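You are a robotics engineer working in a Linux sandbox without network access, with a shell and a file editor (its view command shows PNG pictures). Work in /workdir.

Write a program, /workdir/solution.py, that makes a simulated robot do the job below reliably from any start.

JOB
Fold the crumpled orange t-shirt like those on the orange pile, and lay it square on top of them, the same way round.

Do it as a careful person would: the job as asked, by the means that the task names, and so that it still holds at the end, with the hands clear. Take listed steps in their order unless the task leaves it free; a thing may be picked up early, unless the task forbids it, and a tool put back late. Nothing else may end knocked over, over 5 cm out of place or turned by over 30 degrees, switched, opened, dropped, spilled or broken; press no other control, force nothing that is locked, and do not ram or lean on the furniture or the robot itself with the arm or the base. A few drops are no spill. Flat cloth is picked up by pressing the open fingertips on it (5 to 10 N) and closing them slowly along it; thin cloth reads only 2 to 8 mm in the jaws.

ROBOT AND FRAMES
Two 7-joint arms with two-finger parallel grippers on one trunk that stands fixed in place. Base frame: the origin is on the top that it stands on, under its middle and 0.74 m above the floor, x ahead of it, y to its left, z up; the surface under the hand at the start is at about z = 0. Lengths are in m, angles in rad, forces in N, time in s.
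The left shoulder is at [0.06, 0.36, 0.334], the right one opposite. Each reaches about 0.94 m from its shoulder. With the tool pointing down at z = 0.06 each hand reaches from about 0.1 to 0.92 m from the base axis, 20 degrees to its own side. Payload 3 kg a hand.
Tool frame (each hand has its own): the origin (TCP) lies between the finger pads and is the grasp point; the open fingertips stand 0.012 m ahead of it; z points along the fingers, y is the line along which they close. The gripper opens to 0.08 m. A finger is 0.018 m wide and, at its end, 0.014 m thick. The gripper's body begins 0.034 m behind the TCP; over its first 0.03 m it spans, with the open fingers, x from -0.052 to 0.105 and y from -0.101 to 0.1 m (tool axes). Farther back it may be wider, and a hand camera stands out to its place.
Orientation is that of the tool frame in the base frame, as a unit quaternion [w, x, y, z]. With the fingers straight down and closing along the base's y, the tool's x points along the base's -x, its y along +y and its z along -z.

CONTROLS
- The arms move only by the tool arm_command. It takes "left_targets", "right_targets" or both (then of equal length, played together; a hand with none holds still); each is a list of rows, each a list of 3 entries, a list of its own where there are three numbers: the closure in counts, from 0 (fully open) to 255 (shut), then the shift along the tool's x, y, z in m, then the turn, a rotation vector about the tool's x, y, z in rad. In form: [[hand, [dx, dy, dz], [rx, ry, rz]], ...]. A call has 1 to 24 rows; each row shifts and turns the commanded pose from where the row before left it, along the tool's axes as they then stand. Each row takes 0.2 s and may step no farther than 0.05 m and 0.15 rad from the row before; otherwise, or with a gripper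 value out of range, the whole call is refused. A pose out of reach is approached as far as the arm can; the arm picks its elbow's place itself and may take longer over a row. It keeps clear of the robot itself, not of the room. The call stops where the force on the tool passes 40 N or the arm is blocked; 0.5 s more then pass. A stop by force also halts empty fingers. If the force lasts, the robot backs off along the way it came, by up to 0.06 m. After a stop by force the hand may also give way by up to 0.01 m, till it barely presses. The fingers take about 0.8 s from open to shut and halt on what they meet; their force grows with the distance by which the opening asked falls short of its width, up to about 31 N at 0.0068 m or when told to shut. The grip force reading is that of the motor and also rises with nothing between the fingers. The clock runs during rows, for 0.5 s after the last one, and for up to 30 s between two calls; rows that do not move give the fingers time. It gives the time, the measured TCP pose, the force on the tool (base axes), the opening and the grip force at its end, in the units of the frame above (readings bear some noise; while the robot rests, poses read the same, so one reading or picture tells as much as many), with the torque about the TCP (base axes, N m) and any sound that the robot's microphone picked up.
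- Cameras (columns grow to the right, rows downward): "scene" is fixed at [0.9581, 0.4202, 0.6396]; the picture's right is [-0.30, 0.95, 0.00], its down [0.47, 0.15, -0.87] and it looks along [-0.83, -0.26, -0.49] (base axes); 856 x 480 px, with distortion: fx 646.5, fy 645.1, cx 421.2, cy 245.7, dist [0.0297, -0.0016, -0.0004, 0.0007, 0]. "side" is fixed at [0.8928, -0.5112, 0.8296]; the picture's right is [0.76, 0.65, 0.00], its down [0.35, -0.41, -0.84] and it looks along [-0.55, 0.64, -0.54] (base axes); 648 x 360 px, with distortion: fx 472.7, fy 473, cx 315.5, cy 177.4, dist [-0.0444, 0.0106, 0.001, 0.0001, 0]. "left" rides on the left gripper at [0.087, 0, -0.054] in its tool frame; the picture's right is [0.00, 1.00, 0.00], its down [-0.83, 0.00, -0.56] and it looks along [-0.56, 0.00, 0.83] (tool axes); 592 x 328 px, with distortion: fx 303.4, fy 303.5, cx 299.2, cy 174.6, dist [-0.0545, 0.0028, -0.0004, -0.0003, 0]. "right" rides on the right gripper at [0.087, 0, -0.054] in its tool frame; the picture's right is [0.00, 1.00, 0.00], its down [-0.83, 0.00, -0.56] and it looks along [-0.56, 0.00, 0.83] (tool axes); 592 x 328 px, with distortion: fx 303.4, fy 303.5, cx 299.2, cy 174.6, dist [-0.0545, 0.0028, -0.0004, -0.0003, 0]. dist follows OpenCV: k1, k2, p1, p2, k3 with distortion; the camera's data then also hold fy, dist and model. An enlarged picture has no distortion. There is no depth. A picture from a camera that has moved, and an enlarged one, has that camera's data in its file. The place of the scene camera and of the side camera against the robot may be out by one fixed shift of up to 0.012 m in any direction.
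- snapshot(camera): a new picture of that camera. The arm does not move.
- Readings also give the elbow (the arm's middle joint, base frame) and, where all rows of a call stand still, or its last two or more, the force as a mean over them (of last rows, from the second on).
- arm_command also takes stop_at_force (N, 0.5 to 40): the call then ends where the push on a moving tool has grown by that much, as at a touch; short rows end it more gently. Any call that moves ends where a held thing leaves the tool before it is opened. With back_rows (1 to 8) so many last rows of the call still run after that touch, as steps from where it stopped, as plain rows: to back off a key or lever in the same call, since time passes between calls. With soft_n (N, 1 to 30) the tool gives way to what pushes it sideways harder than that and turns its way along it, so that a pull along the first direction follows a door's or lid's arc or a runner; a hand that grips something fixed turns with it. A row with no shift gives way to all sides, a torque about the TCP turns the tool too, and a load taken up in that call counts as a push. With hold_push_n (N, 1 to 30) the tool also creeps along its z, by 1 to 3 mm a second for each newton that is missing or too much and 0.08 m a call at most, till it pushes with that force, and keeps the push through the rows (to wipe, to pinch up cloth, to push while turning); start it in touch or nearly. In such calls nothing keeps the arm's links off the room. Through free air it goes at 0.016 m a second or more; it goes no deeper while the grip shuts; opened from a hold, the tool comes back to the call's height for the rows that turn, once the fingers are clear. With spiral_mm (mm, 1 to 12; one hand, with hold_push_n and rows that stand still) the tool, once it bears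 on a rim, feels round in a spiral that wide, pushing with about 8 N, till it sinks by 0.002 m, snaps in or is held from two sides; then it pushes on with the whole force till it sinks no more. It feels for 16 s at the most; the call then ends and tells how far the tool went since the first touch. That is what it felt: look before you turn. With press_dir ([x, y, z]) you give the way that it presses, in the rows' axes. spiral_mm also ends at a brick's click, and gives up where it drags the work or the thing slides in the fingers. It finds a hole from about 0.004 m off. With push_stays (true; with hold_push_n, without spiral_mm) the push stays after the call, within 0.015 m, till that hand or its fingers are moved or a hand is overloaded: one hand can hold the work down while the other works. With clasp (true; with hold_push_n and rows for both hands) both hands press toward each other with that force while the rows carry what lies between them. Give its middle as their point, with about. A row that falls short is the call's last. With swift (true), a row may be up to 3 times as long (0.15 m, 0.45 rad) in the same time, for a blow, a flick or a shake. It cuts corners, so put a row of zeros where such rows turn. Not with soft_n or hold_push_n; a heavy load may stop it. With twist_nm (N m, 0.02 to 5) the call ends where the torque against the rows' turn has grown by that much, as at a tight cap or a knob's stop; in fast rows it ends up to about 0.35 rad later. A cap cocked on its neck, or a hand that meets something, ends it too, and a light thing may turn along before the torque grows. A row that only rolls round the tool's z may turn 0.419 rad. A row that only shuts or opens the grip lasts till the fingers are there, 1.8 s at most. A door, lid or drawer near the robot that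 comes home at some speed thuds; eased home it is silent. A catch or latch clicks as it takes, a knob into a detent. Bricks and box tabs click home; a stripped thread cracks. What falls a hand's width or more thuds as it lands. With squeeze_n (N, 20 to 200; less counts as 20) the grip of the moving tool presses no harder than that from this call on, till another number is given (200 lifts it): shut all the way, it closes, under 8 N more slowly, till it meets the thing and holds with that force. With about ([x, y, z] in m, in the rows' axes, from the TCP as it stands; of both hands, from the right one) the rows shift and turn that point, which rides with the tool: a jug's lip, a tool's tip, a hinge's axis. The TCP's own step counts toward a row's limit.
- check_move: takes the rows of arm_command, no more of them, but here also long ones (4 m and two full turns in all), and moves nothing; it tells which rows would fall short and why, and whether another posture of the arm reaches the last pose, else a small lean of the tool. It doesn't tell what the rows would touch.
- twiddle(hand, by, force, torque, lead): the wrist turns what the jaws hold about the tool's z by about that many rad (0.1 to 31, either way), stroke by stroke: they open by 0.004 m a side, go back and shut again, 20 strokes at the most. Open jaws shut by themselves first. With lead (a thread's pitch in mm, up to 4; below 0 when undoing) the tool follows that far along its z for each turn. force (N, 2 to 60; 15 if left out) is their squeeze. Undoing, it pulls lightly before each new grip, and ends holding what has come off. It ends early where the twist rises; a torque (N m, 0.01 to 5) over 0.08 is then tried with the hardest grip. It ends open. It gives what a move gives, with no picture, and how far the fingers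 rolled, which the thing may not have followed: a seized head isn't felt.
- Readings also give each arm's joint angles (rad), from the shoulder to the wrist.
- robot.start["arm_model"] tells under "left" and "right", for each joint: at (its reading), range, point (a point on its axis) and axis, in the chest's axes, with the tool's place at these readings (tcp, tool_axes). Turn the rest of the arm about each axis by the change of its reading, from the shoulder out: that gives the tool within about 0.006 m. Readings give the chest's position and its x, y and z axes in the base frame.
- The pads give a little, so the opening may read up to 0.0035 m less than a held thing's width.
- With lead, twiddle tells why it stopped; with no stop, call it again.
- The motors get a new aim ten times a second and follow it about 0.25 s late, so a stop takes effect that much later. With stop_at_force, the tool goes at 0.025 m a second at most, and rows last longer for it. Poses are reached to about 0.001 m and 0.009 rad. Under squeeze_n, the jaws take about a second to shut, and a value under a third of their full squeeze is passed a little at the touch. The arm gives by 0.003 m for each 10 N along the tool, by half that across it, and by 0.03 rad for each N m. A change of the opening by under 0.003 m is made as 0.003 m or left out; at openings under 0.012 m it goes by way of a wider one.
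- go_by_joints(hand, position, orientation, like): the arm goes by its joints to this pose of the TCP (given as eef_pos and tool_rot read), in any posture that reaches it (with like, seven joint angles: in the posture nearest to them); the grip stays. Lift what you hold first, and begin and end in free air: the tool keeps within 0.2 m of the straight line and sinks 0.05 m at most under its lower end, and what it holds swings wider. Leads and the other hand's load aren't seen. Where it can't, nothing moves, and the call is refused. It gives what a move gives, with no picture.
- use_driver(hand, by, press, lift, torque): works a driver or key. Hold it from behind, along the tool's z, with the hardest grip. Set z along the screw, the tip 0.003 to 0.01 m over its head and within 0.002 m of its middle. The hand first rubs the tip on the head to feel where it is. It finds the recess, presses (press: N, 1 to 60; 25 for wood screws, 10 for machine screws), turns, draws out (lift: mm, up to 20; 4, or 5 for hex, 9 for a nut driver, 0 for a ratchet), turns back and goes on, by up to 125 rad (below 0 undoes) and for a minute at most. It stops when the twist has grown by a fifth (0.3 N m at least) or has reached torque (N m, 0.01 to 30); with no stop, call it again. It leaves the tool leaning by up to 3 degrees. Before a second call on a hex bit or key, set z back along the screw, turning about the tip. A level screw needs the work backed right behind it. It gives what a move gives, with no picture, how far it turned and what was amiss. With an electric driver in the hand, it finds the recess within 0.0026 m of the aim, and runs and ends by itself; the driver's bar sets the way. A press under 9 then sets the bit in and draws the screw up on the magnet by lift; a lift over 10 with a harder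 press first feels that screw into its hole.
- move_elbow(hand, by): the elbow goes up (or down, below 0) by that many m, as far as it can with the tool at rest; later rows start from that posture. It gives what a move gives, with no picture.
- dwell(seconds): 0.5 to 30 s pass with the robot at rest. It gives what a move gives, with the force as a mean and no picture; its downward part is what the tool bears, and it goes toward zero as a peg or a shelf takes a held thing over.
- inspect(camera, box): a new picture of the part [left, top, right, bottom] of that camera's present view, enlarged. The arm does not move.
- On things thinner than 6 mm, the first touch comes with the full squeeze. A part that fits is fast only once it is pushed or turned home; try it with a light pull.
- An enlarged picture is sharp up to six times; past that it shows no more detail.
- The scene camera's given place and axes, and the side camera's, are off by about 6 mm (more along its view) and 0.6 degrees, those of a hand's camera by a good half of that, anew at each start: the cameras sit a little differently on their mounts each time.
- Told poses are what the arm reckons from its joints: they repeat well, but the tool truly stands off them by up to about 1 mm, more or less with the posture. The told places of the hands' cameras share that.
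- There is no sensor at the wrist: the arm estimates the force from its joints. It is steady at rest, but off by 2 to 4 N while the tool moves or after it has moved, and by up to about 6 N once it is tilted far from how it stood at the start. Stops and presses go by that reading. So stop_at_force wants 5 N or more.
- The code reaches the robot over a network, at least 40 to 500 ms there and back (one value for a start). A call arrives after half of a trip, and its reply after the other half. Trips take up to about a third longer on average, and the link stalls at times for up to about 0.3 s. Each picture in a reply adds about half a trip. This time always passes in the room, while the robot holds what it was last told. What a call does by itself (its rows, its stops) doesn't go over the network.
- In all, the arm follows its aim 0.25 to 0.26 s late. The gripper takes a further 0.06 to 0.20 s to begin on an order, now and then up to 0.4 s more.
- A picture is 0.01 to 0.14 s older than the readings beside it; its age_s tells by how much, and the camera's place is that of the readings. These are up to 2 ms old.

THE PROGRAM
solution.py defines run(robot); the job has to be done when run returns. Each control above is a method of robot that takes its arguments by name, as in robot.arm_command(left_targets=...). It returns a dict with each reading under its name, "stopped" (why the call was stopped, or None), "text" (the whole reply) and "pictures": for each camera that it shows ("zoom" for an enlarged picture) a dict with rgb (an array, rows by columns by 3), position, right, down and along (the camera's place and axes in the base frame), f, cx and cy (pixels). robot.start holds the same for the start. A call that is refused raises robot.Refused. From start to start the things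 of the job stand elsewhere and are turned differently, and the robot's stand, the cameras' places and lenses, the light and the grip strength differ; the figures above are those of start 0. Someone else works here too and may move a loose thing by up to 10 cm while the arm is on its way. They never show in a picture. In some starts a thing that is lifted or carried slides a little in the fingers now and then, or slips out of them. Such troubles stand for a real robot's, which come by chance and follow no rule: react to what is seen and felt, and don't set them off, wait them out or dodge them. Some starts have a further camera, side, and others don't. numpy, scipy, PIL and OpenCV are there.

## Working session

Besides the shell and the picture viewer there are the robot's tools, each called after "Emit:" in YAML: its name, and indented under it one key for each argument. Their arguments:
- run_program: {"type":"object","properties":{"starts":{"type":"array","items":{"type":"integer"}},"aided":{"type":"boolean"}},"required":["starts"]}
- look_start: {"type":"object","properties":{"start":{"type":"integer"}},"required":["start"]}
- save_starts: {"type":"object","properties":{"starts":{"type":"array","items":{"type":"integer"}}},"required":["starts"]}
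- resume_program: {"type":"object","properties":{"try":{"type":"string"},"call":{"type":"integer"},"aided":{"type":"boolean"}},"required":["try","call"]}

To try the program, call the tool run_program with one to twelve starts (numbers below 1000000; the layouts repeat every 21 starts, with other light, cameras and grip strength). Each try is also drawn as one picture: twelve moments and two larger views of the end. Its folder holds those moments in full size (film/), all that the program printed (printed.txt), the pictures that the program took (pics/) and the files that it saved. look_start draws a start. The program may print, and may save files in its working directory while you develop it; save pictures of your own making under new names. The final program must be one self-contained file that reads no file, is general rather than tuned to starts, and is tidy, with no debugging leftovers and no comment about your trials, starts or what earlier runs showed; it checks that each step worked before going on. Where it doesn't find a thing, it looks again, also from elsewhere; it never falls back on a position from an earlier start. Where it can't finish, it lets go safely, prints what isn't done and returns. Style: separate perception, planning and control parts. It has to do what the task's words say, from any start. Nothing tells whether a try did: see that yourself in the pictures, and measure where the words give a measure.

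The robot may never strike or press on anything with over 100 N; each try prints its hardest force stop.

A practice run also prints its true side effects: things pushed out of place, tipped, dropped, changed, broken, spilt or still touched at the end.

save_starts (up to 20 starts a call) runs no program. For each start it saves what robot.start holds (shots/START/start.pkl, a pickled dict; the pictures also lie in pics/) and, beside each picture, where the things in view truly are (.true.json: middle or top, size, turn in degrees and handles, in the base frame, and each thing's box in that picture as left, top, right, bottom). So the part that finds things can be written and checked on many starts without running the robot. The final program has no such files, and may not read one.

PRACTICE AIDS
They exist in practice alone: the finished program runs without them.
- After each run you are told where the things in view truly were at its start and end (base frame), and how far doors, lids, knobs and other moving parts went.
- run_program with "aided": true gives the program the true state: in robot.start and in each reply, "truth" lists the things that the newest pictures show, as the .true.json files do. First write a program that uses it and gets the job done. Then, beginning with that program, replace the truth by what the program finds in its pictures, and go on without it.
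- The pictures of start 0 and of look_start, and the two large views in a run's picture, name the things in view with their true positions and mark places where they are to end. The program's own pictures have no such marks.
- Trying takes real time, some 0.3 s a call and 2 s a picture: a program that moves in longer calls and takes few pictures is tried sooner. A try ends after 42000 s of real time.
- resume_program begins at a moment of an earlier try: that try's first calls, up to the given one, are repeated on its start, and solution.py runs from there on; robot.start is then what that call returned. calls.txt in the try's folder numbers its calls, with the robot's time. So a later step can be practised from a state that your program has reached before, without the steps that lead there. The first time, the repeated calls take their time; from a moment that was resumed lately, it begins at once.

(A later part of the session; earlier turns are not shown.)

```bash
cd /workdir; cat src/b_percept.py
```

```text
# ======================================================================== perception

CELL = 0.002
TABLE_ORIGIN = np.array([0.07, -0.75])
TABLE_CELLS = np.moveaxis(np.indices((400, 790)), 0, -1) * CELL + TABLE_ORIGIN
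CLOTH_HEIGHT = 0.005
PILE_HEIGHT = 0.04


def signed_distance(mask):
    """Distance of each cell from the mask's edge in m, below zero inside."""
    mask = mask.astype(np.uint8)
    inside, outside = (cv2.distanceTransform(m, cv2.DIST_L2, 5) for m in (mask, 1 - mask))
    return (np.minimum(outside, 1e3) - np.minimum(inside, 1e3) + mask - 0.5) * CELL


def pieces(mask, least):
    """The connected parts of a mask with at least so many square metres, largest first."""
    labels, _ = ndimage.label(mask)
    areas = np.bincount(labels.ravel())[1:] * CELL ** 2
    return [labels == 1 + index for index in np.argsort(-areas) if areas[index] >= least]


class Region:
    """A connected area of a level plane, given as a mask of cells."""

    def __init__(self, mask, origin=TABLE_ORIGIN):
        self.mask, self.origin = mask, origin
        self.points = np.argwhere(mask) * CELL + origin
        self.area = len(self.points) * CELL ** 2
        self.centre = self.points.mean(0)
        contours = cv2.findContours(mask.astype(np.uint8), cv2.RETR_EXTERNAL, cv2.CHAIN_APPROX_NONE)[0]
        self.outline = max(contours, key=len)[:, 0, ::-1] * CELL + origin
        self._distance = signed_distance(mask)

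    def distance(self, points):
        cells = np.moveaxis((np.asarray(points) - self.origin) / CELL, -1, 0)
        flat = ndimage.map_coordinates(self._distance, cells.reshape(2, -1), order=1, mode='nearest')
        return flat.reshape(cells.shape[1:])

    def samples(self, count):
        return self.outline[np.linspace(0, len(self.outline), count, endpoint=False).astype(int)]

    def inward(self, point, radius=0.04):
        """The way into the area from a point of its outline."""
        near = self.points[np.linalg.norm(self.points - point, axis=1) < radius]
        return unit(near.mean(0) - point)

    def reach(self, point, way, band):
        """How far the area reaches from a point along a way, as a mean over a band so wide to either side."""
        along, across = turned(self.points - point, -heading(way)).T
        lanes = [abs(across - lane) < CELL for lane in np.linspace(-band, band, 7)]
        return np.median([along[lane].max(initial=0.0) for lane in lanes])

    def bluntness(self):
        """For each point of the outline: 1 on a straight edge, 0.5 at a square corner."""
        size = round(0.025 / CELL)
        disc = cv2.getStructuringElement(cv2.MORPH_ELLIPSE, (2 * size + 1, 2 * size + 1))
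        filled = cv2.filter2D(self.mask.astype(np.float32), -1, disc / disc.sum())
        return 2 * filled[tuple(np.round((self.outline - self.origin) / CELL).astype(int).T)]

    def corner_near(self, point, spread):
        """The corner of the outline that best matches an expected one, and its bluntness."""
        best = np.argmin(self.bluntness + 0.2 * (np.linalg.norm(self.outline - point, axis=1) / spread) ** 2)
        return self.outline[best], self.bluntness[best]

    def tip(self, way):
        """A sharp corner far along a way, and a merit for being both."""
        merits = (self.outline - self.centre) @ way - 0.12 * self.bluntness
        return self.outline[merits.argmax()], merits.max()


class Garment(Region):
    """A region of cloth, with the points of its print's teal and all its points that aren't orange."""

    def __init__(self, mask, orange, teal):
        super().__init__(mask)
        self.colours = orange, teal
        self.teal, self.printed = TABLE_CELLS[mask & teal], TABLE_CELLS[mask & ~orange]
        self.print_share = len(self.teal) * CELL ** 2 / PRINT_AREA

    def part(self, mask):
        return Garment(self.mask & mask, *self.colours)


def pattern_region(corners):
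    half = np.array(list(corners))
    origin = np.array([-0.6, -0.4])
    polygon = (np.vstack([half, half[::-1] * [-1, 1]]) - origin) / CELL
    mask = np.zeros((600, 640), np.uint8)
    cv2.fillPoly(mask, [np.round(polygon[:, ::-1]).astype(np.int32)], 1)
    return Region(mask > 0, origin)


SHIRT, TRUNK = pattern_region(PATTERN.values()), pattern_region(TRUNK_PATTERN)


def project(picture, points):
    """Pixels of points of the base frame; those behind or far beside the camera lie outside."""
    offset = points - picture['position']
    depth = np.maximum(offset @ picture['along'], 1e-6)
    plane = np.stack([offset @ picture['right'], offset @ picture['down']], -1) / depth[..., None]
    radius2 = (plane ** 2).sum(-1, keepdims=True)
    k1, k2 = picture['dist'][:2]
    pixels = picture['f'] * plane * (1 + k1 * radius2 + k2 * radius2 ** 2) + [picture['cx'], picture['cy']]
    return np.where(radius2 < 2.0, pixels, -1e3).astype(np.float32)


def classify(picture):
    """Masks of a hand camera's picture: orange, the print's teal, the table's grey, and clear of the fingers."""
    rgb = cv2.GaussianBlur(picture['rgb'], (0, 0), 0.7) + 2.0
    paleness = rgb.min(-1) * (rgb.min(-1) > 0.6 * rgb.max(-1))
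    rgb /= np.median(rgb[paleness >= 0.7 * np.quantile(paleness, 0.9)], axis=0)
    red, green, blue = np.moveaxis(rgb, -1, 0)
    orange = (red > 1.42 * green) & (red > 1.9 * blue) & (green > 1.3 * blue) & (red > 0.22)
    teal = (blue > 1.2 * red) & (green > 1.15 * red) & (abs(blue / green - 1.08) < 0.16) & (green > 0.2)
    grey = (rgb.min(-1) > 0.85 * rgb.max(-1)) & (green > 0.4)
    rows, columns = np.indices(orange.shape)
    fingers = ((rows - picture['cy'] > 0.30 * picture['f'])
               & (abs(columns - picture['cx']) > 0.26 * picture['f']))
    return np.dstack([orange, teal, grey, ~fingers]).astype(np.float32)


class View:
    """What the hand cameras see of the table, drawn onto level planes."""
    ORANGE, TEAL, GREY, CLEAR = range(4)

    def __init__(self, pictures):
        self.cameras = [(picture, classify(picture)) for picture in pictures]

    def plane(self, height, colours):
        """Masks of some colours at a height. An edge lies midway between the cameras' edges."""
        points = np.dstack([TABLE_CELLS, np.full(TABLE_CELLS.shape[:2], height)])
        votes = 0.0
        for picture, masks in self.cameras:
            drawn = cv2.remap(masks, project(picture, points), None, cv2.INTER_LINEAR) > 0.5
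            trust = np.clip(-signed_distance(drawn[..., self.CLEAR]), 0, 0.03)
            votes += trust * np.clip([signed_distance(drawn[..., colour]) for colour in colours], -0.015, 0.015)
        return votes < 0

    def table(self):
        top = self.plane(0.0, (self.ORANGE, self.GREY)).any(0)
        top = ndimage.binary_opening(ndimage.binary_closing(top, iterations=4), iterations=8)
        return Region(ndimage.binary_fill_holes(pieces(top, least=0)[0]))

    def garments(self, height):
        """The orange things at a height, largest first."""
        orange, teal = self.plane(height, (self.ORANGE, self.TEAL))
        found = []
        for mask in pieces(ndimage.binary_opening(orange), least=0.006):
            hull = cv2.convexHull(np.argwhere(mask)[:, ::-1].astype(np.int32))
            inside = cv2.fillConvexPoly(np.zeros(mask.shape, np.uint8), hull, 1) > 0
            printed = ndimage.binary_opening(teal & inside)
            mask = ndimage.binary_fill_holes(mask | inside & (signed_distance(printed) < 0.03))
            found.append(Garment(mask, orange, printed & (printed.sum() * CELL ** 2 > 0.0003)))
        return found


@dataclass
class Box:
    """A rectangle of the plane: its middle, the heading of its length, its length and width."""
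    centre: np.ndarray
    angle: float
    size: np.ndarray

    @classmethod
    def around(cls, points, angle, trim=0.0):
        """The rectangle at a heading round points; trim is the share that may stick out at each edge."""
        low, high = np.quantile(turned(points, -angle), [trim, 1 - trim], axis=0)
        return cls(turned((low + high) / 2, angle), angle, (high - low) / (1 - 2 * trim))

    def point(self, along, across):
        return self.centre + turned(np.array([along, across]), self.angle)

    def distance(self, points):
        excess = abs(turned(points - self.centre, -self.angle)) - self.size / 2
        return np.linalg.norm(np.maximum(excess, 0), axis=-1) + np.minimum(excess.max(-1), 0)


def square_heading(points, near):
    """The heading, within 45 degrees of a given one, of the smallest rectangle round points."""
    angle = np.radians(cv2.minAreaRect(points.astype(np.float32))[2])
    return near + wrapped(4 * (angle - near)) / 4


def lumps(garment, radius=0.075):
    """A garment, and then those of its parts that hang together only by narrow necks."""
    yield garment
    for core in pieces(signed_distance(garment.mask) < -radius, least=0):
        yield garment.part(signed_distance(core) < radius + 2 * CELL)


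def find_pile(view, known=None):
    """The pile's top, headed from the collar to the fold, and the middle of its print; or None.

    Where the pile has been seen before, only what lies close to that place counts.
    """
    footprint = np.any([garment.mask for garment in view.garments(CLOTH_HEIGHT)], axis=0)
    for whole in view.garments(PILE_HEIGHT):
        for top in lumps(whole):
            points = TABLE_CELLS[top.mask & footprint]
            if top.print_share < 0.27 or len(points) * CELL ** 2 < 0.03:
                continue
            box = Box.around(points, square_heading(points, heading(top.teal.mean(0) - points.mean(0))))
            shaped = (abs(box.size - [LENGTH / 2, 0.21]) < 0.04).all() and top.area > 0.8 * box.size.prod()
            if shaped and (not known or np.linalg.norm(box.centre - known.centre) < 0.14):
                return box, top.teal.mean(0)
    return None


def misplacement(view, pile, pile_print):
    """How far a shirt on the pile sticks out over an edge, and how far its print is off the pile's
    lengthwise or off the middle sideways.
    """
    for top in view.garments(PILE_HEIGHT + 0.015):
        if top.distance(pile.centre) < 0 and top.print_share > 0.4:
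            box = Box.around(top.points, pile.angle, trim=0.002)
            overhang = abs(turned(box.centre - pile.centre, -pile.angle)) + (box.size - pile.size) / 2
            wanted = pile.point(turned(pile_print - pile.centre, -pile.angle)[0], 0)
            return overhang.max(), abs(turned(top.teal.mean(0) - wanted, -pile.angle)).max()
    return np.inf, np.inf


def find_shirt(view, pile, least=0.015):
    """The largest garment that lies beside the pile, or None."""
    beside = pile.distance(TABLE_CELLS) > 0.03
    found = []
    for garment in view.garments(CLOTH_HEIGHT):
        if pile.distance(garment.points).min() <= 0:
            found += map(garment.part, pieces(garment.mask & beside, least))
        elif garment.area >= least:
            found.append(garment)
    return max(found, key=lambda garment: garment.area, default=None)


def find_collar(garment, up):
    """The point midway between the two tips of the collar, which lie farthest up from the print."""
    near = garment.teal.mean(0)
    along, across = turned(garment.outline - near, -heading(up)).T
    middles = np.arange(-0.05, 0.05, CELL)
    tips = [np.max(along - 3 * abs(across - middles[:, None] - side * NECK_WIDTH / 2), axis=1) for side in (-1, 1)]
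    height = ndimage.gaussian_filter1d(np.mean(tips, axis=0), 1.5)
    return near + turned(np.array([np.mean(tips, axis=0).max(), middles[height.argmax()]]), heading(up))


def unpack(lie):
    """A lie is the pattern's pose (x, y, turn), the line along which a part is turned over (angle,
    offset), and how that part lies off its mirror image (loss into the crease, slip along it, twist).
    """
    x, y, turn, angle, offset, loss, slip, twist = np.moveaxis(lie[..., None], -2, 0)
    normal = direction(angle)
    pivot = SHIRT.centre + normal * (offset - normal @ SHIRT.centre)[..., None]
    return np.stack([x, y], -1), turn, angle, pivot, np.stack([loss, slip], -1), twist


def creased(lie, points):
    """Where points of the pattern lie on the table."""
    origin, turn, angle, pivot, shift, twist = unpack(lie)
    lower = turned(points - pivot, -angle)
    upper = np.minimum(turned(lower - shift, twist) * [-1, 1], [0, np.inf])
    return origin + turned(pivot + turned(np.where(lower[..., :1] > 0, upper, lower), angle), turn)


def layers(lie, points):
    """The points of the pattern's plane in both layers at points of the table, and how far past the crease."""
    origin, turn, angle, pivot, shift, twist = unpack(lie)
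    lower = turned(points - origin, -turn)
    local = turned(lower - pivot, -angle)
    return lower, pivot + turned(turned(local * [-1, 1], -twist) + shift, angle), local[..., 0]


def outline_errors(lie, region, shown, count=110):
    """How far the seen outline is outside the pattern or inside the part of it that has to show,
    and how far that part sticks out of the seen outline.
    """
    lower, upper, beyond = layers(lie, region.samples(count))
    outer, inner = (np.maximum(np.minimum(part.distance(lower), part.distance(upper)), beyond)
                    for part in (SHIRT, shown))
    missing = region.distance(creased(lie, shown.samples(count)))
    return np.concatenate([np.maximum(outer, 0) + np.minimum(inner, 0), np.maximum(missing, 0)], -1)


def fit_lie(garment, creases, shown):
    """The lie that best explains an outline and its print, from creases given as (angle, offset),
    and its mean error.
    """
    def residuals(lie):
        errors = outline_errors(lie, garment, shown) / 0.006
        parts = [errors / (1 + errors ** 2) ** 0.25, (lie[..., 5:] - [0.03, 0, 0]) / [0.03, 0.02, 0.08],
                 np.minimum(lie[..., 5:6], 0) / 0.002]
        if garment.print_share:
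            off = np.linalg.norm(creased(lie, PRINT_CENTRE[None]) - garment.teal.mean(0), axis=-1)
            parts.append(np.maximum(off - leeway, 0) / 0.005)
        return np.concatenate(parts, -1)

    leeway = 0.015 + PRINT_RADIUS * max(1 - garment.print_share, 0)
    starts = np.array([(0, 0, turn, *crease, 0.04, 0, 0) for crease in creases
                       for turn in np.arange(24) * np.pi / 12])
    starts[:, :2] = garment.samples(60).mean(0) - creased(starts, SHIRT.samples(60)).mean(1)
    starts = starts[np.argsort((residuals(starts) ** 2).sum(-1))[:64]]
    lies, costs = minimise(residuals, starts, np.array([1, 1, 4, 4, 1, 1, 1, 4]) * 1e-3, rounds=16)
    best = lies[costs.argmin()]
    return best, abs(outline_errors(best, garment, shown)).mean()


@dataclass
class Corner:
    """A corner of the shirt: where it is, the way into the cloth, and the doubt (0 and up) that it can be taken."""
    point: np.ndarray
    inward: np.ndarray
    doubt: float


class Shirt:
    """The shirt as it lies: its pattern fitted to its outline, open or with one crease."""
    NO_CREASE = [(0.0, 1.0)]
    CREASES = [(angle, SHIRT.centre @ direction(angle) + offset)
               for angle in np.linspace(0, np.pi, 13) for offset in np.arange(-0.18, 0.2, 0.04)]

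    def __init__(self, garment, laid_face_up):
        self.garment = garment
        self.lie, self.misfit = fit_lie(garment, self.NO_CREASE, TRUNK)
        self.open = self.misfit < 0.009
        if not self.open:
            self.lie, self.misfit = fit_lie(garment, self.CREASES, SHIRT)
        self.left = self._wearers_left(laid_face_up)

    def _wearers_left(self, laid_face_up):
        """The pattern's side (1 or -1) that is on the wearer's left.

        A sliver of the print tells the front; folded over at the chest, a shirt may hide all of it.
        """
        def facing(point):
            return -1 if point @ direction(self.lie[3]) > self.lie[4] + self.lie[5] / 2 else 1

        if laid_face_up and not self.open:
            return facing(np.array([0.0, 0.1]))
        sliver = np.linalg.norm(self.garment.printed - self.point(*PRINT_CENTRE), axis=1) < PRINT_RADIUS + 0.06
        return facing(PRINT_CENTRE) * (1 if self.garment.print_share or sliver.sum() * CELL ** 2 > 0.0001 else -1)

    def point(self, across, up):
        return creased(self.lie, np.array([[across, up]]))[0]

    @property
    def up(self):
        return unit(self.point(0, 0.1) - self.point(0, 0))

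    def unevenness(self):
        """By how much the trunk is short of the pattern at its worst place."""
        return self.garment.distance(creased(self.lie, TRUNK.samples(200))).max()

    def _mixed(self, points):
        """Whether two distant parts of the pattern lie on each other at or next to these points."""
        lower, upper, _ = layers(self.lie, points)
        return ((np.maximum(SHIRT.distance(lower), SHIRT.distance(upper)) < 0.005)
                & (np.linalg.norm(lower - upper, axis=-1) > 0.15))

    def corner(self, name, sign):
        expected = self.point(*(np.array(PATTERN[name]) * [sign, 1]))
        point, blunt = self.garment.corner_near(expected, spread=0.035)
        inward = self.garment.inward(point)
        under_fingers = point + turned(inward * 0.025, np.array([-0.5, 0.0, 0.5]))
        doubt = (np.linalg.norm(point - expected) / 0.035) ** 2 + (max(blunt - 0.55, 0) / 0.15) ** 2
        return Corner(point, inward, doubt + 8 * self._mixed(np.vstack([expected, under_fingers])).sum())
```

```bash
cd /workdir; cp dev/solution_023.py solution.py; nproc; cat dev/lv.sh; ls runs | tail -30; dev/lv.sh runs/024_start53 200 | head -230
```

```text
2
#!/bin/bash
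grep -v -E "^        |_send.* ok |fit ok|pile \[|>> survey|>> trail|survey area" $1/log.txt | sed -E 's/ cpu [0-9.]+//' | cut -c1-${2:-250}
020_start21
020_start22
020_start23
020_start24
020_start32
020_start41
021_start26
021_start27
021_start31
021_start44
021_start55
021_start62
022_start25
022_start28
022_start30
022_start33
022_start36
022_start38
023_start17005
023_start218
023_start333
023_start4529
023_start506
023_start90025
024_start42
024_start43
024_start47
024_start53
024_start76
024_start83
>> untangle t=1.7
   trail length 0.474 tail [0.388, -0.213]
   trail length 0.511 tail [0.367, -0.178]
   spread {'left': [0.367, -0.178]} 0.55 [[0.26, -0.1], [0.61, -0.1]]
   stretch short by 0.000
   __init__ area 0.53 open 0 misfit 3.2 uneven 16 left -1 teal 0.00 lie [0.52, -0.27, 5.81, 0.5, 0.12, 0.06, -0.01, -0.06] [('h', 1, [0.63, -0.334], 0.1), ('h', -1, [0.362, -0.19], 0.4), ('s', 1, [0.3
>> lay_again t=72.7
   spread {'left': [0.382, -0.18], 'right': [0.618, -0.315]} 0.312 [[0.15, -0.05], [0.65, -0.05]]
   _send 1 rows t=89.4 real=2194 SHORT stopped in row 1 (right hand): the force on the tool changed by as much as was asked; the  {'stop_at_force': 5}
   stretch short by 0.029
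   __init__ area 0.73 open 1 misfit 6.6 uneven 28 left 1 teal 0.76 lie [0.7, -0.06, 1.54, 0.0, 1.0, 0.03, 0.0, 0.0] [('h', 1, [0.682, 0.092], 0.7), ('h', -1, [0.654, -0.21], 1.5), ('s', 1, [0.342, 0.1
>> lay_again t=99.2
>> untangle t=99.2
   trail length 0.494 tail [0.455, -0.194]
   trail length 0.542 tail [0.399, -0.143]
   spread {'left': [0.399, -0.143]} 0.55 [[0.26, -0.1], [0.61, -0.1]]
   stretch short by 0.000
>> untangle t=172.5
   trail length 0.594 tail [0.44, -0.091]
   spread {'left': [0.44, -0.091]} 0.55 [[0.26, -0.1], [0.61, -0.1]]
   stretch short by 0.000
   __init__ area 0.65 open 0 misfit 3.5 uneven 3 left 1 teal 0.00 lie [0.53, -0.29, 5.44, 0.88, 0.11, 0.02, 0.0, 0.02] [('h', 1, [0.63, -0.404], 0.3), ('h', -1, [0.324, -0.126], 23.4), ('s', 1, [0.316
>> lay_again t=223.9
   spread {'left': [0.627, 0.116], 'right': [0.332, -0.256]} 0.47 [[0.25, -0.07], [0.65, -0.07]]
   stretch short by 0.000
   __init__ area 0.66 open 0 misfit 3.5 uneven 0 left 1 teal 0.00 lie [0.32, -0.08, 4.73, 1.55, 0.32, 0.04, -0.0, -0.03] [('h', 1, [0.326, -0.246], 1.0), ('h', -1, [0.322, 0.082], 1.0), ('s', 1, [0.64
>> lay_again t=251.1
   spread {'left': [0.338, 0.067], 'right': [0.34, -0.229]} 0.312 [[0.42, 0.17], [0.42, -0.34]]
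   _send 11 rows t=269.6 real=5561 SHORT None {}
   _send 1 rows t=271.0 real=5595 SHORT None {}
   _send 14 rows t=273.5 real=5651 SHORT None {}
>> untangle t=290.3
   trail length 0.546 tail [0.4, -0.141]
   spread {'left': [0.4, -0.141]} 0.55 [[0.26, -0.1], [0.61, -0.1]]
   _send 3 rows t=324.8 real=6731 SHORT stopped in row 3 (right hand): the force on the tool changed by as much as was asked; the  {'stop_at_force': 5}
   stretch short by 0.023
   __init__ area 0.71 open 0 misfit 6.9 uneven 6 left 1 teal 0.73 lie [0.32, -0.13, 4.83, 1.47, 0.32, -0.0, -0.02, -0.02] [('h', 1, [0.338, -0.306], 1.0), ('h', -1, [0.318, 0.014], 4.7), ('s', 1, [0.5
>> lay_again t=333.8
   spread {'left': [0.337, 0.004], 'right': [0.349, -0.287]} 0.312 [[0.42, 0.17], [0.42, -0.34]]
   _send 11 rows t=355.4 real=7445 SHORT None {}
   _send 1 rows t=358.1 real=7515 SHORT stopped in row 1 (left hand): the force on the tool changed by as much as was asked; the c {'stop_at_force': 5}
   stretch short by 0.036
   _send 11 rows t=366.1 real=7728 SHORT None {}
   _send 14 rows t=368.6 real=7738 SHORT None {}
   _send 13 rows t=369.6 real=7741 SHORT None {}
   _send 12 rows t=370.6 real=7745 SHORT None {}
   _send 14 rows t=371.9 real=7749 SHORT None {}
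   _send 13 rows t=372.9 real=7753 SHORT None {}
   _send 12 rows t=373.9 real=7756 SHORT None {}
   _send 14 rows t=375.1 real=7759 SHORT None {}
   _send 13 rows t=376.1 real=7762 SHORT None {}
   _send 12 rows t=377.1 real=7764 SHORT None {}
   _send 14 rows t=378.4 real=7768 SHORT None {}
   _send 13 rows t=379.4 real=7771 SHORT None {}
   _send 12 rows t=380.4 real=7774 SHORT None {}
   _send 14 rows t=381.7 real=7778 SHORT None {}
   _send 13 rows t=382.7 real=7780 SHORT None {}
   _send 12 rows t=383.7 real=7783 SHORT None {}
   _send 14 rows t=385.0 real=7787 SHORT None {}
   _send 13 rows t=386.0 real=7790 SHORT None {}
   _send 12 rows t=387.0 real=7794 SHORT None {}
   _send 14 rows t=388.3 real=7798 SHORT None {}
   _send 13 rows t=389.3 real=7800 SHORT None {}
   _send 12 rows t=390.3 real=7803 SHORT None {}
   _send 14 rows t=391.5 real=7808 SHORT None {}
   _send 13 rows t=392.5 real=7810 SHORT None {}
   _send 12 rows t=393.5 real=7813 SHORT None {}
```

```bash
cd /workdir; grep -n "t=251.1" runs/024_start53/log.txt; awk '/lay_again t=251.1/{f=1} f' runs/024_start53/log.txt | grep -v own_corners | cut -c1-170 | head -60; echo ......; awk '/lay_again t=333.8/{f=1} f' runs/024_start53/log.txt | grep -v own_corners | cut -c1-170 | head -60; cat runs/024_start53/printed.txt; ls runs/024_start53
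```

```text
261:>> lay_again t=251.1
>> lay_again t=251.1
   spread {'left': [0.338, 0.067], 'right': [0.34, -0.229]} 0.312 [[0.42, 0.17], [0.42, -0.34]] cpu 0.0
   fit ok cost 13.9 worst [0.1, 0.2, 0.6, 0.0, 0.0, 0.0, 0.0, 0.6] at leg 8.0 cpu 6.1
   _send 15 rows t=263.4 real=5446 ok {}
        l p=[0.338, 0.065, 0.021] F=[0.4, -0.5, 1.9] w=0.0499 q=[0.8, 0.4, -0.0, 2.6, 0.0, 0.4, -3.1]
        r p=[0.339, -0.229, 0.019] F=[0.1, 0.3, 0.8] w=0.0499 q=[0.6, 0.3, -0.1, 2.9, -0.2, 0.1, -0.3]
   _send 5 rows t=266.8 real=5500 ok {'hold_push_n': 7}
        l p=[0.337, 0.065, 0.016] F=[0.0, -1.3, 9.7] w=0.0048 q=[0.8, 0.4, -0.0, 2.6, 0.0, 0.4, -3.1]
        r p=[0.339, -0.23, 0.016] F=[0.6, -0.7, 6.7] w=0.0051 q=[0.6, 0.3, -0.1, 2.9, -0.2, 0.1, -0.3]
   _send 11 rows t=269.6 real=5561 SHORT None {}
        l p=[0.286, 0.1, 0.464] F=[-0.2, -3.4, 0.1] w=0.0044 q=[0.9, -0.3, 0.1, 2.0, -0.2, 2.0, -2.4]
        r p=[0.539, 0.065, 0.476] F=[1.0, -1.2, -0.4] w=0.0044 q=[0.4, 0.3, 0.3, 1.3, 0.4, 1.6, -2.4]
   _send 1 rows t=271.0 real=5595 SHORT None {}
        l p=[0.286, 0.1, 0.472] F=[0.7, -2.9, -0.3] w=0.0044 q=[0.9, -0.3, 0.1, 2.0, -0.2, 2.1, -2.3]
        r p=[0.557, 0.1, 0.525] F=[0.7, -0.5, -1.2] w=0.0044 q=[0.4, 0.5, 0.3, 1.0, 0.4, 1.7, -2.5]
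   fit ok cost 0.0 worst [0.0, 0.0, 0.0, 0.0, 0.0, 0.0, 0.0, 0.0] at leg 0.5 cpu 0.2
   _send 14 rows t=273.5 real=5651 SHORT None {}
        l p=[0.286, 0.083, 0.477] F=[0.9, -1.5, 1.3] w=0.0044 q=[0.9, -0.2, 0.1, 1.9, -0.2, 2.0, -2.3]
        r p=[0.556, 0.054, 0.524] F=[0.8, 0.6, -0.5] w=0.0044 q=[-0.2, 0.6, 1.2, 1.2, -0.1, 1.6, -2.3]
   _send 13 rows t=278.0 real=5736 ok {}
        l p=[0.287, -0.079, 0.07] F=[0.7, -1.5, 0.5] w=0.0044 q=[1.1, 0.3, 0.0, 2.4, -0.0, 0.4, -2.2]
        r p=[0.557, -0.08, 0.071] F=[-0.3, -0.9, 0.2] w=0.0044 q=[-0.2, 0.7, 0.7, 2.1, -0.7, 0.7, -2.2]
>> survey t=278.0
   fit ok cost 0.2 worst [0.0, 0.0, 0.0, 0.0, 0.0, 0.0, 0.0, 0.1] at leg 4.3 cpu 0.1
   _send 13 rows t=286.5 real=5964 ok {}
        l p=[0.362, 0.2, 0.641] F=[0.5, -0.7, 1.5] w=0.0799 q=[0.4, -0.3, -0.0, 1.5, 0.2, 2.2, 0.5]
        r p=[0.365, -0.199, 0.641] F=[0.9, 0.2, -2.6] w=0.0796 q=[-1.1, -0.6, 0.8, 1.5, 0.5, 2.4, -0.1]
   pile [0.316, 0.326] -0.0 [0.224, 0.196] print [0.381, 0.321]
   survey area 0.24 cpu 1.0
>> untangle t=290.3
   fit ok cost 1.6 worst [0.0, 0.0, 0.0, 0.0, 0.0, 0.0, 0.0, 0.1] at leg 1.0 cpu 0.2
>> trail t=290.3
   _send 15 rows t=296.1 real=6040 ok {}
        l p=[0.435, 0.38, 0.581] F=[1.0, -0.5, 0.6] w=0.0799 q=[0.2, -0.2, -0.4, 1.7, 0.3, 2.1, -0.0]
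        r p=[0.604, -0.043, 0.02] F=[-0.9, -1.9, 1.4] w=0.0495 q=[0.7, 0.7, -0.2, 1.9, 0.2, 0.6, -2.7]
   _send 5 rows t=299.3 real=6232 ok {'hold_push_n': 7}
        r p=[0.605, -0.043, 0.015] F=[0.2, -0.2, 7.2] w=0.0066 q=[0.7, 0.8, -0.2, 1.9, 0.2, 0.5, -2.7]
   _send 10 rows t=302.1 real=6348 ok {}
        r p=[0.421, 0.052, 0.617] F=[1.2, -0.9, -1.7] w=0.0064 q=[1.1, 0.1, -0.2, 1.2, 0.0, 1.8, -0.7]
   _send 11 rows t=305.9 real=6444 ok {}
        r p=[0.421, -0.509, 0.269] F=[0.7, 1.0, -1.0] w=0.0064 q=[0.6, -0.7, -1.0, 2.6, -0.6, 1.0, -1.5]
   trail length 0.546 tail [0.4, -0.141] cpu 0.6
   spread {'left': [0.4, -0.141]} 0.55 [[0.26, -0.1], [0.61, -0.1]] cpu 0.0
   fit ok cost 0.8 worst [0.0, 0.0, 0.0, 0.0, 0.0, 0.0, 0.0, 0.3] at leg 0.2 cpu 1.2
   _send 10 rows t=310.6 real=6523 ok {}
        l p=[0.403, -0.141, 0.021] F=[0.0, -2.1, 0.2] w=0.0398 q=[0.8, 0.7, 0.2, 2.0, -0.2, 0.5, -0.4]
   _send 5 rows t=317.2 real=6630 ok {'hold_push_n': 7}
        l p=[0.403, -0.141, 0.014] F=[0.1, -1.7, 7.1] w=0.0040 q=[0.8, 0.7, 0.2, 2.0, -0.2, 0.5, -0.4]
   _send 7 rows t=320.1 real=6673 ok {}
        l p=[0.32, 0.083, 0.369] F=[0.6, -1.4, 0.5] w=0.0040 q=[0.3, -0.6, 0.5, 2.5, 0.3, 1.2, -1.1]
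        r p=[0.321, -0.284, 0.368] F=[0.4, -0.6, -0.5] w=0.0064 q=[0.7, -1.0, -0.3, 2.7, -0.3, 1.4, -1.0]
   _send 3 rows t=324.8 real=6731 SHORT stopped in row 3 (right hand): the force on the tool changed by as much as was asked; the  {'stop_at_force': 5}
        l p=[0.319, 0.171, 0.369] F=[0.2, -3.7, 0.4] w=0.0040 q=[0.2, -0.8, 0.3, 2.6, 0.3, 1.3, -1.3]
        r p=[0.32, -0.372, 0.368] F=[0.5, 3.7, -1.1] w=0.0064 q=[0.6, -1.1, -0.5, 2.8, -0.4, 1.5, -1.2]
   stretch short by 0.023 cpu 0.0
   _send 12 rows t=328.3 real=6797 ok {}
        l p=[0.612, 0.164, 0.023] F=[-0.8, -2.8, 0.8] w=0.0037 q=[-0.0, 0.8, 0.4, 1.8, -0.2, 0.9, -1.5]
        r p=[0.611, -0.364, 0.022] F=[-0.6, 0.9, -0.2] w=0.0064 q=[0.6, 0.8, -0.6, 1.9, 0.5, 0.9, -2.3]
   _send 9 rows t=331.6 real=6833 ok {}
        l p=[0.363, 0.199, 0.641] F=[-0.1, 0.0, 0.9] w=0.0801 q=[-0.3, -0.3, 0.5, 1.5, 0.3, 2.3, 0.3]
......
>> lay_again t=333.8
   spread {'left': [0.337, 0.004], 'right': [0.349, -0.287]} 0.312 [[0.42, 0.17], [0.42, -0.34]] cpu 0.0
   fit ok cost 7.2 worst [0.2, 0.0, 0.1, 0.0, 0.0, 0.0, 0.0, 0.1] at leg 3.0 cpu 4.4
   _send 14 rows t=345.1 real=6877 ok {}
        l p=[0.338, 0.002, 0.022] F=[1.1, -1.6, 2.3] w=0.0499 q=[0.9, 0.4, 0.0, 2.5, -0.3, 0.1, -2.4]
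        r p=[0.35, -0.287, 0.021] F=[0.0, -0.1, -0.2] w=0.0497 q=[0.7, 0.3, -0.4, 2.9, -0.1, 0.2, -0.5]
   _send 5 rows t=351.7 real=7312 ok {'hold_push_n': 7}
        l p=[0.339, 0.001, 0.017] F=[1.4, -4.9, 7.3] w=0.0077 q=[0.9, 0.4, -0.0, 2.5, -0.3, 0.1, -2.4]
        r p=[0.35, -0.288, 0.016] F=[-0.1, 2.7, 6.6] w=0.0066 q=[0.7, 0.3, -0.4, 2.9, -0.1, 0.1, -0.6]
   _send 11 rows t=355.4 real=7445 SHORT None {}
        l p=[0.288, 0.089, 0.441] F=[1.2, -2.4, 0.6] w=0.0075 q=[0.4, -0.5, 0.4, 2.2, 0.0, 1.7, -2.4]
        r p=[0.542, 0.059, 0.473] F=[-0.5, -0.3, -0.1] w=0.0051 q=[0.3, 0.2, 0.5, 1.4, 0.0, 1.4, -2.1]
   _send 1 rows t=356.5 real=7474 ok {}
        l p=[0.284, 0.099, 0.525] F=[0.0, -3.3, 0.0] w=0.0075 q=[0.4, -0.5, 0.5, 2.0, -0.1, 1.9, -2.4]
        r p=[0.556, 0.1, 0.525] F=[-2.3, -0.3, -1.1] w=0.0051 q=[0.4, 0.5, 0.5, 1.0, -0.2, 1.6, -2.2]
   _send 1 rows t=358.1 real=7515 SHORT stopped in row 1 (left hand): the force on the tool changed by as much as was asked; the c {'stop_at_force': 5}
        l p=[0.274, 0.099, 0.524] F=[3.8, -2.1, -0.7] w=0.0073 q=[0.4, -0.5, 0.5, 2.0, -0.1, 1.9, -2.3]
        r p=[0.566, 0.1, 0.524] F=[-2.8, 0.8, -0.3] w=0.0051 q=[0.4, 0.5, 0.5, 0.9, -0.2, 1.7, -2.2]
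   stretch short by 0.036 cpu 0.0
   _send 17 rows t=363.0 real=7640 ok {}
        l p=[0.28, -0.338, 0.021] F=[2.1, -0.5, 0.2] w=0.0073 q=[1.1, 1.2, 0.3, 1.0, -0.4, 1.2, -1.2]
        r p=[0.562, -0.338, 0.022] F=[-0.7, 0.2, -0.9] w=0.0048 q=[-0.3, 0.5, 0.3, 2.2, 0.3, 0.5, -3.0]
   _send 11 rows t=366.1 real=7728 SHORT None {}
        l p=[0.28, -0.339, 0.073] F=[-0.3, -1.2, 1.4] w=0.0352 q=[0.7, 1.4, 1.1, 1.1, -1.2, 1.5, -1.0]
        r p=[0.561, -0.338, 0.151] F=[0.5, 0.8, -1.2] w=0.0348 q=[-0.3, 0.3, 0.3, 2.2, 0.3, 0.9, -3.0]
>> survey t=366.1
   fit ok cost 1.9 worst [0.0, 0.0, 0.2, 0.0, 0.0, 0.0, 0.0, 0.4] at leg 5.0 cpu 0.1
   _send 14 rows t=368.6 real=7738 SHORT None {}
        l p=[0.28, -0.338, 0.074] F=[0.1, -1.5, 0.5] w=0.0352 q=[0.7, 1.4, 1.1, 1.1, -1.2, 1.5, -1.0]
        r p=[0.561, -0.339, 0.151] F=[0.8, 1.2, -0.5] w=0.0801 q=[-0.3, 0.3, 0.3, 2.2, 0.3, 0.9, -3.0]
   _send 13 rows t=369.6 real=7741 SHORT None {}
        l p=[0.28, -0.338, 0.074] F=[0.1, -1.6, 0.5] w=0.0352 q=[0.7, 1.4, 1.1, 1.1, -1.2, 1.5, -1.0]
        r p=[0.561, -0.337, 0.152] F=[0.2, 0.0, -0.2] w=0.0801 q=[-0.3, 0.3, 0.3, 2.2, 0.3, 0.9, -3.0]
   _send 12 rows t=370.6 real=7745 SHORT None {}
        l p=[0.28, -0.338, 0.074] F=[0.1, -1.5, 0.5] w=0.0352 q=[0.7, 1.4, 1.1, 1.1, -1.2, 1.5, -1.0]
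        r p=[0.561, -0.338, 0.151] F=[0.8, 0.1, 0.3] w=0.0801 q=[-0.3, 0.3, 0.3, 2.2, 0.3, 0.9, -3.0]
>> survey t=370.6
   fit ok cost 1.9 worst [0.0, 0.0, 0.2, 0.0, 0.0, 0.0, 0.0, 0.4] at leg 5.0 cpu 0.1
   _send 14 rows t=371.9 real=7749 SHORT None {}
        l p=[0.28, -0.338, 0.074] F=[0.0, -1.5, 0.4] w=0.0352 q=[0.7, 1.4, 1.1, 1.1, -1.2, 1.5, -1.0]
        r p=[0.561, -0.338, 0.151] F=[0.7, 0.1, 0.2] w=0.0801 q=[-0.3, 0.3, 0.3, 2.2, 0.3, 0.9, -3.0]
   _send 13 rows t=372.9 real=7753 SHORT None {}
        l p=[0.28, -0.338, 0.074] F=[0.0, -1.6, 0.5] w=0.0352 q=[0.7, 1.4, 1.1, 1.1, -1.2, 1.5, -1.0]
        r p=[0.561, -0.338, 0.151] F=[0.7, 0.1, 0.2] w=0.0801 q=[-0.3, 0.3, 0.3, 2.2, 0.3, 0.9, -3.0]
   _send 12 rows t=373.9 real=7756 SHORT None {}
        l p=[0.28, -0.338, 0.074] F=[0.1, -1.7, 0.4] w=0.0352 q=[0.7, 1.4, 1.1, 1.1, -1.2, 1.5, -1.0]
        r p=[0.561, -0.338, 0.151] F=[0.6, 0.1, 0.3] w=0.0801 q=[-0.3, 0.3, 0.3, 2.2, 0.3, 0.9, -3.0]
>> survey t=373.9
   fit ok cost 1.9 worst [0.0, 0.0, 0.2, 0.0, 0.0, 0.0, 0.0, 0.4] at leg 5.0 cpu 0.1
   _send 14 rows t=375.1 real=7759 SHORT None {}
        l p=[0.28, -0.338, 0.074] F=[0.1, -1.6, 0.4] w=0.0352 q=[0.7, 1.4, 1.1, 1.1, -1.2, 1.5, -1.0]
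        r p=[0.561, -0.338, 0.151] F=[0.6, 0.1, 0.2] w=0.0801 q=[-0.3, 0.3, 0.3, 2.2, 0.3, 0.9, -3.0]
   _send 13 rows t=376.1 real=7762 SHORT None {}
        l p=[0.28, -0.338, 0.074] F=[0.1, -1.6, 0.5] w=0.0352 q=[0.7, 1.4, 1.1, 1.1, -1.2, 1.5, -1.0]
        r p=[0.561, -0.338, 0.151] F=[0.7, 0.2, 0.1] w=0.0801 q=[-0.3, 0.3, 0.3, 2.2, 0.3, 0.9, -3.0]
   _send 12 rows t=377.1 real=7764 SHORT None {}
        l p=[0.28, -0.338, 0.074] F=[0.1, -1.6, 0.4] w=0.0352 q=[0.7, 1.4, 1.1, 1.1, -1.2, 1.5, -1.0]
        r p=[0.561, -0.338, 0.151] F=[0.7, 0.1, 0.2] w=0.0801 q=[-0.3, 0.3, 0.3, 2.2, 0.3, 0.9, -3.0]
>> survey t=377.1
   fit ok cost 1.9 worst [0.0, 0.0, 0.2, 0.0, 0.0, 0.0, 0.0, 0.4] at leg 5.0 cpu 0.1
Setback: a hand fell short
Setback: a hand fell short
Setback: a hand fell short
Setback: a hand fell short
Setback: a hand fell short
Setback: a hand fell short
Setback: a hand fell short
Setback: a hand fell short
Setback: a hand fell short
The hands did not get back to rest: a hand fell short
Not done: the shirt does not lie neatly folded on its pile; a hand fell short
calls.txt
film
film.png
log.txt
pics
printed.txt
solution.py
```

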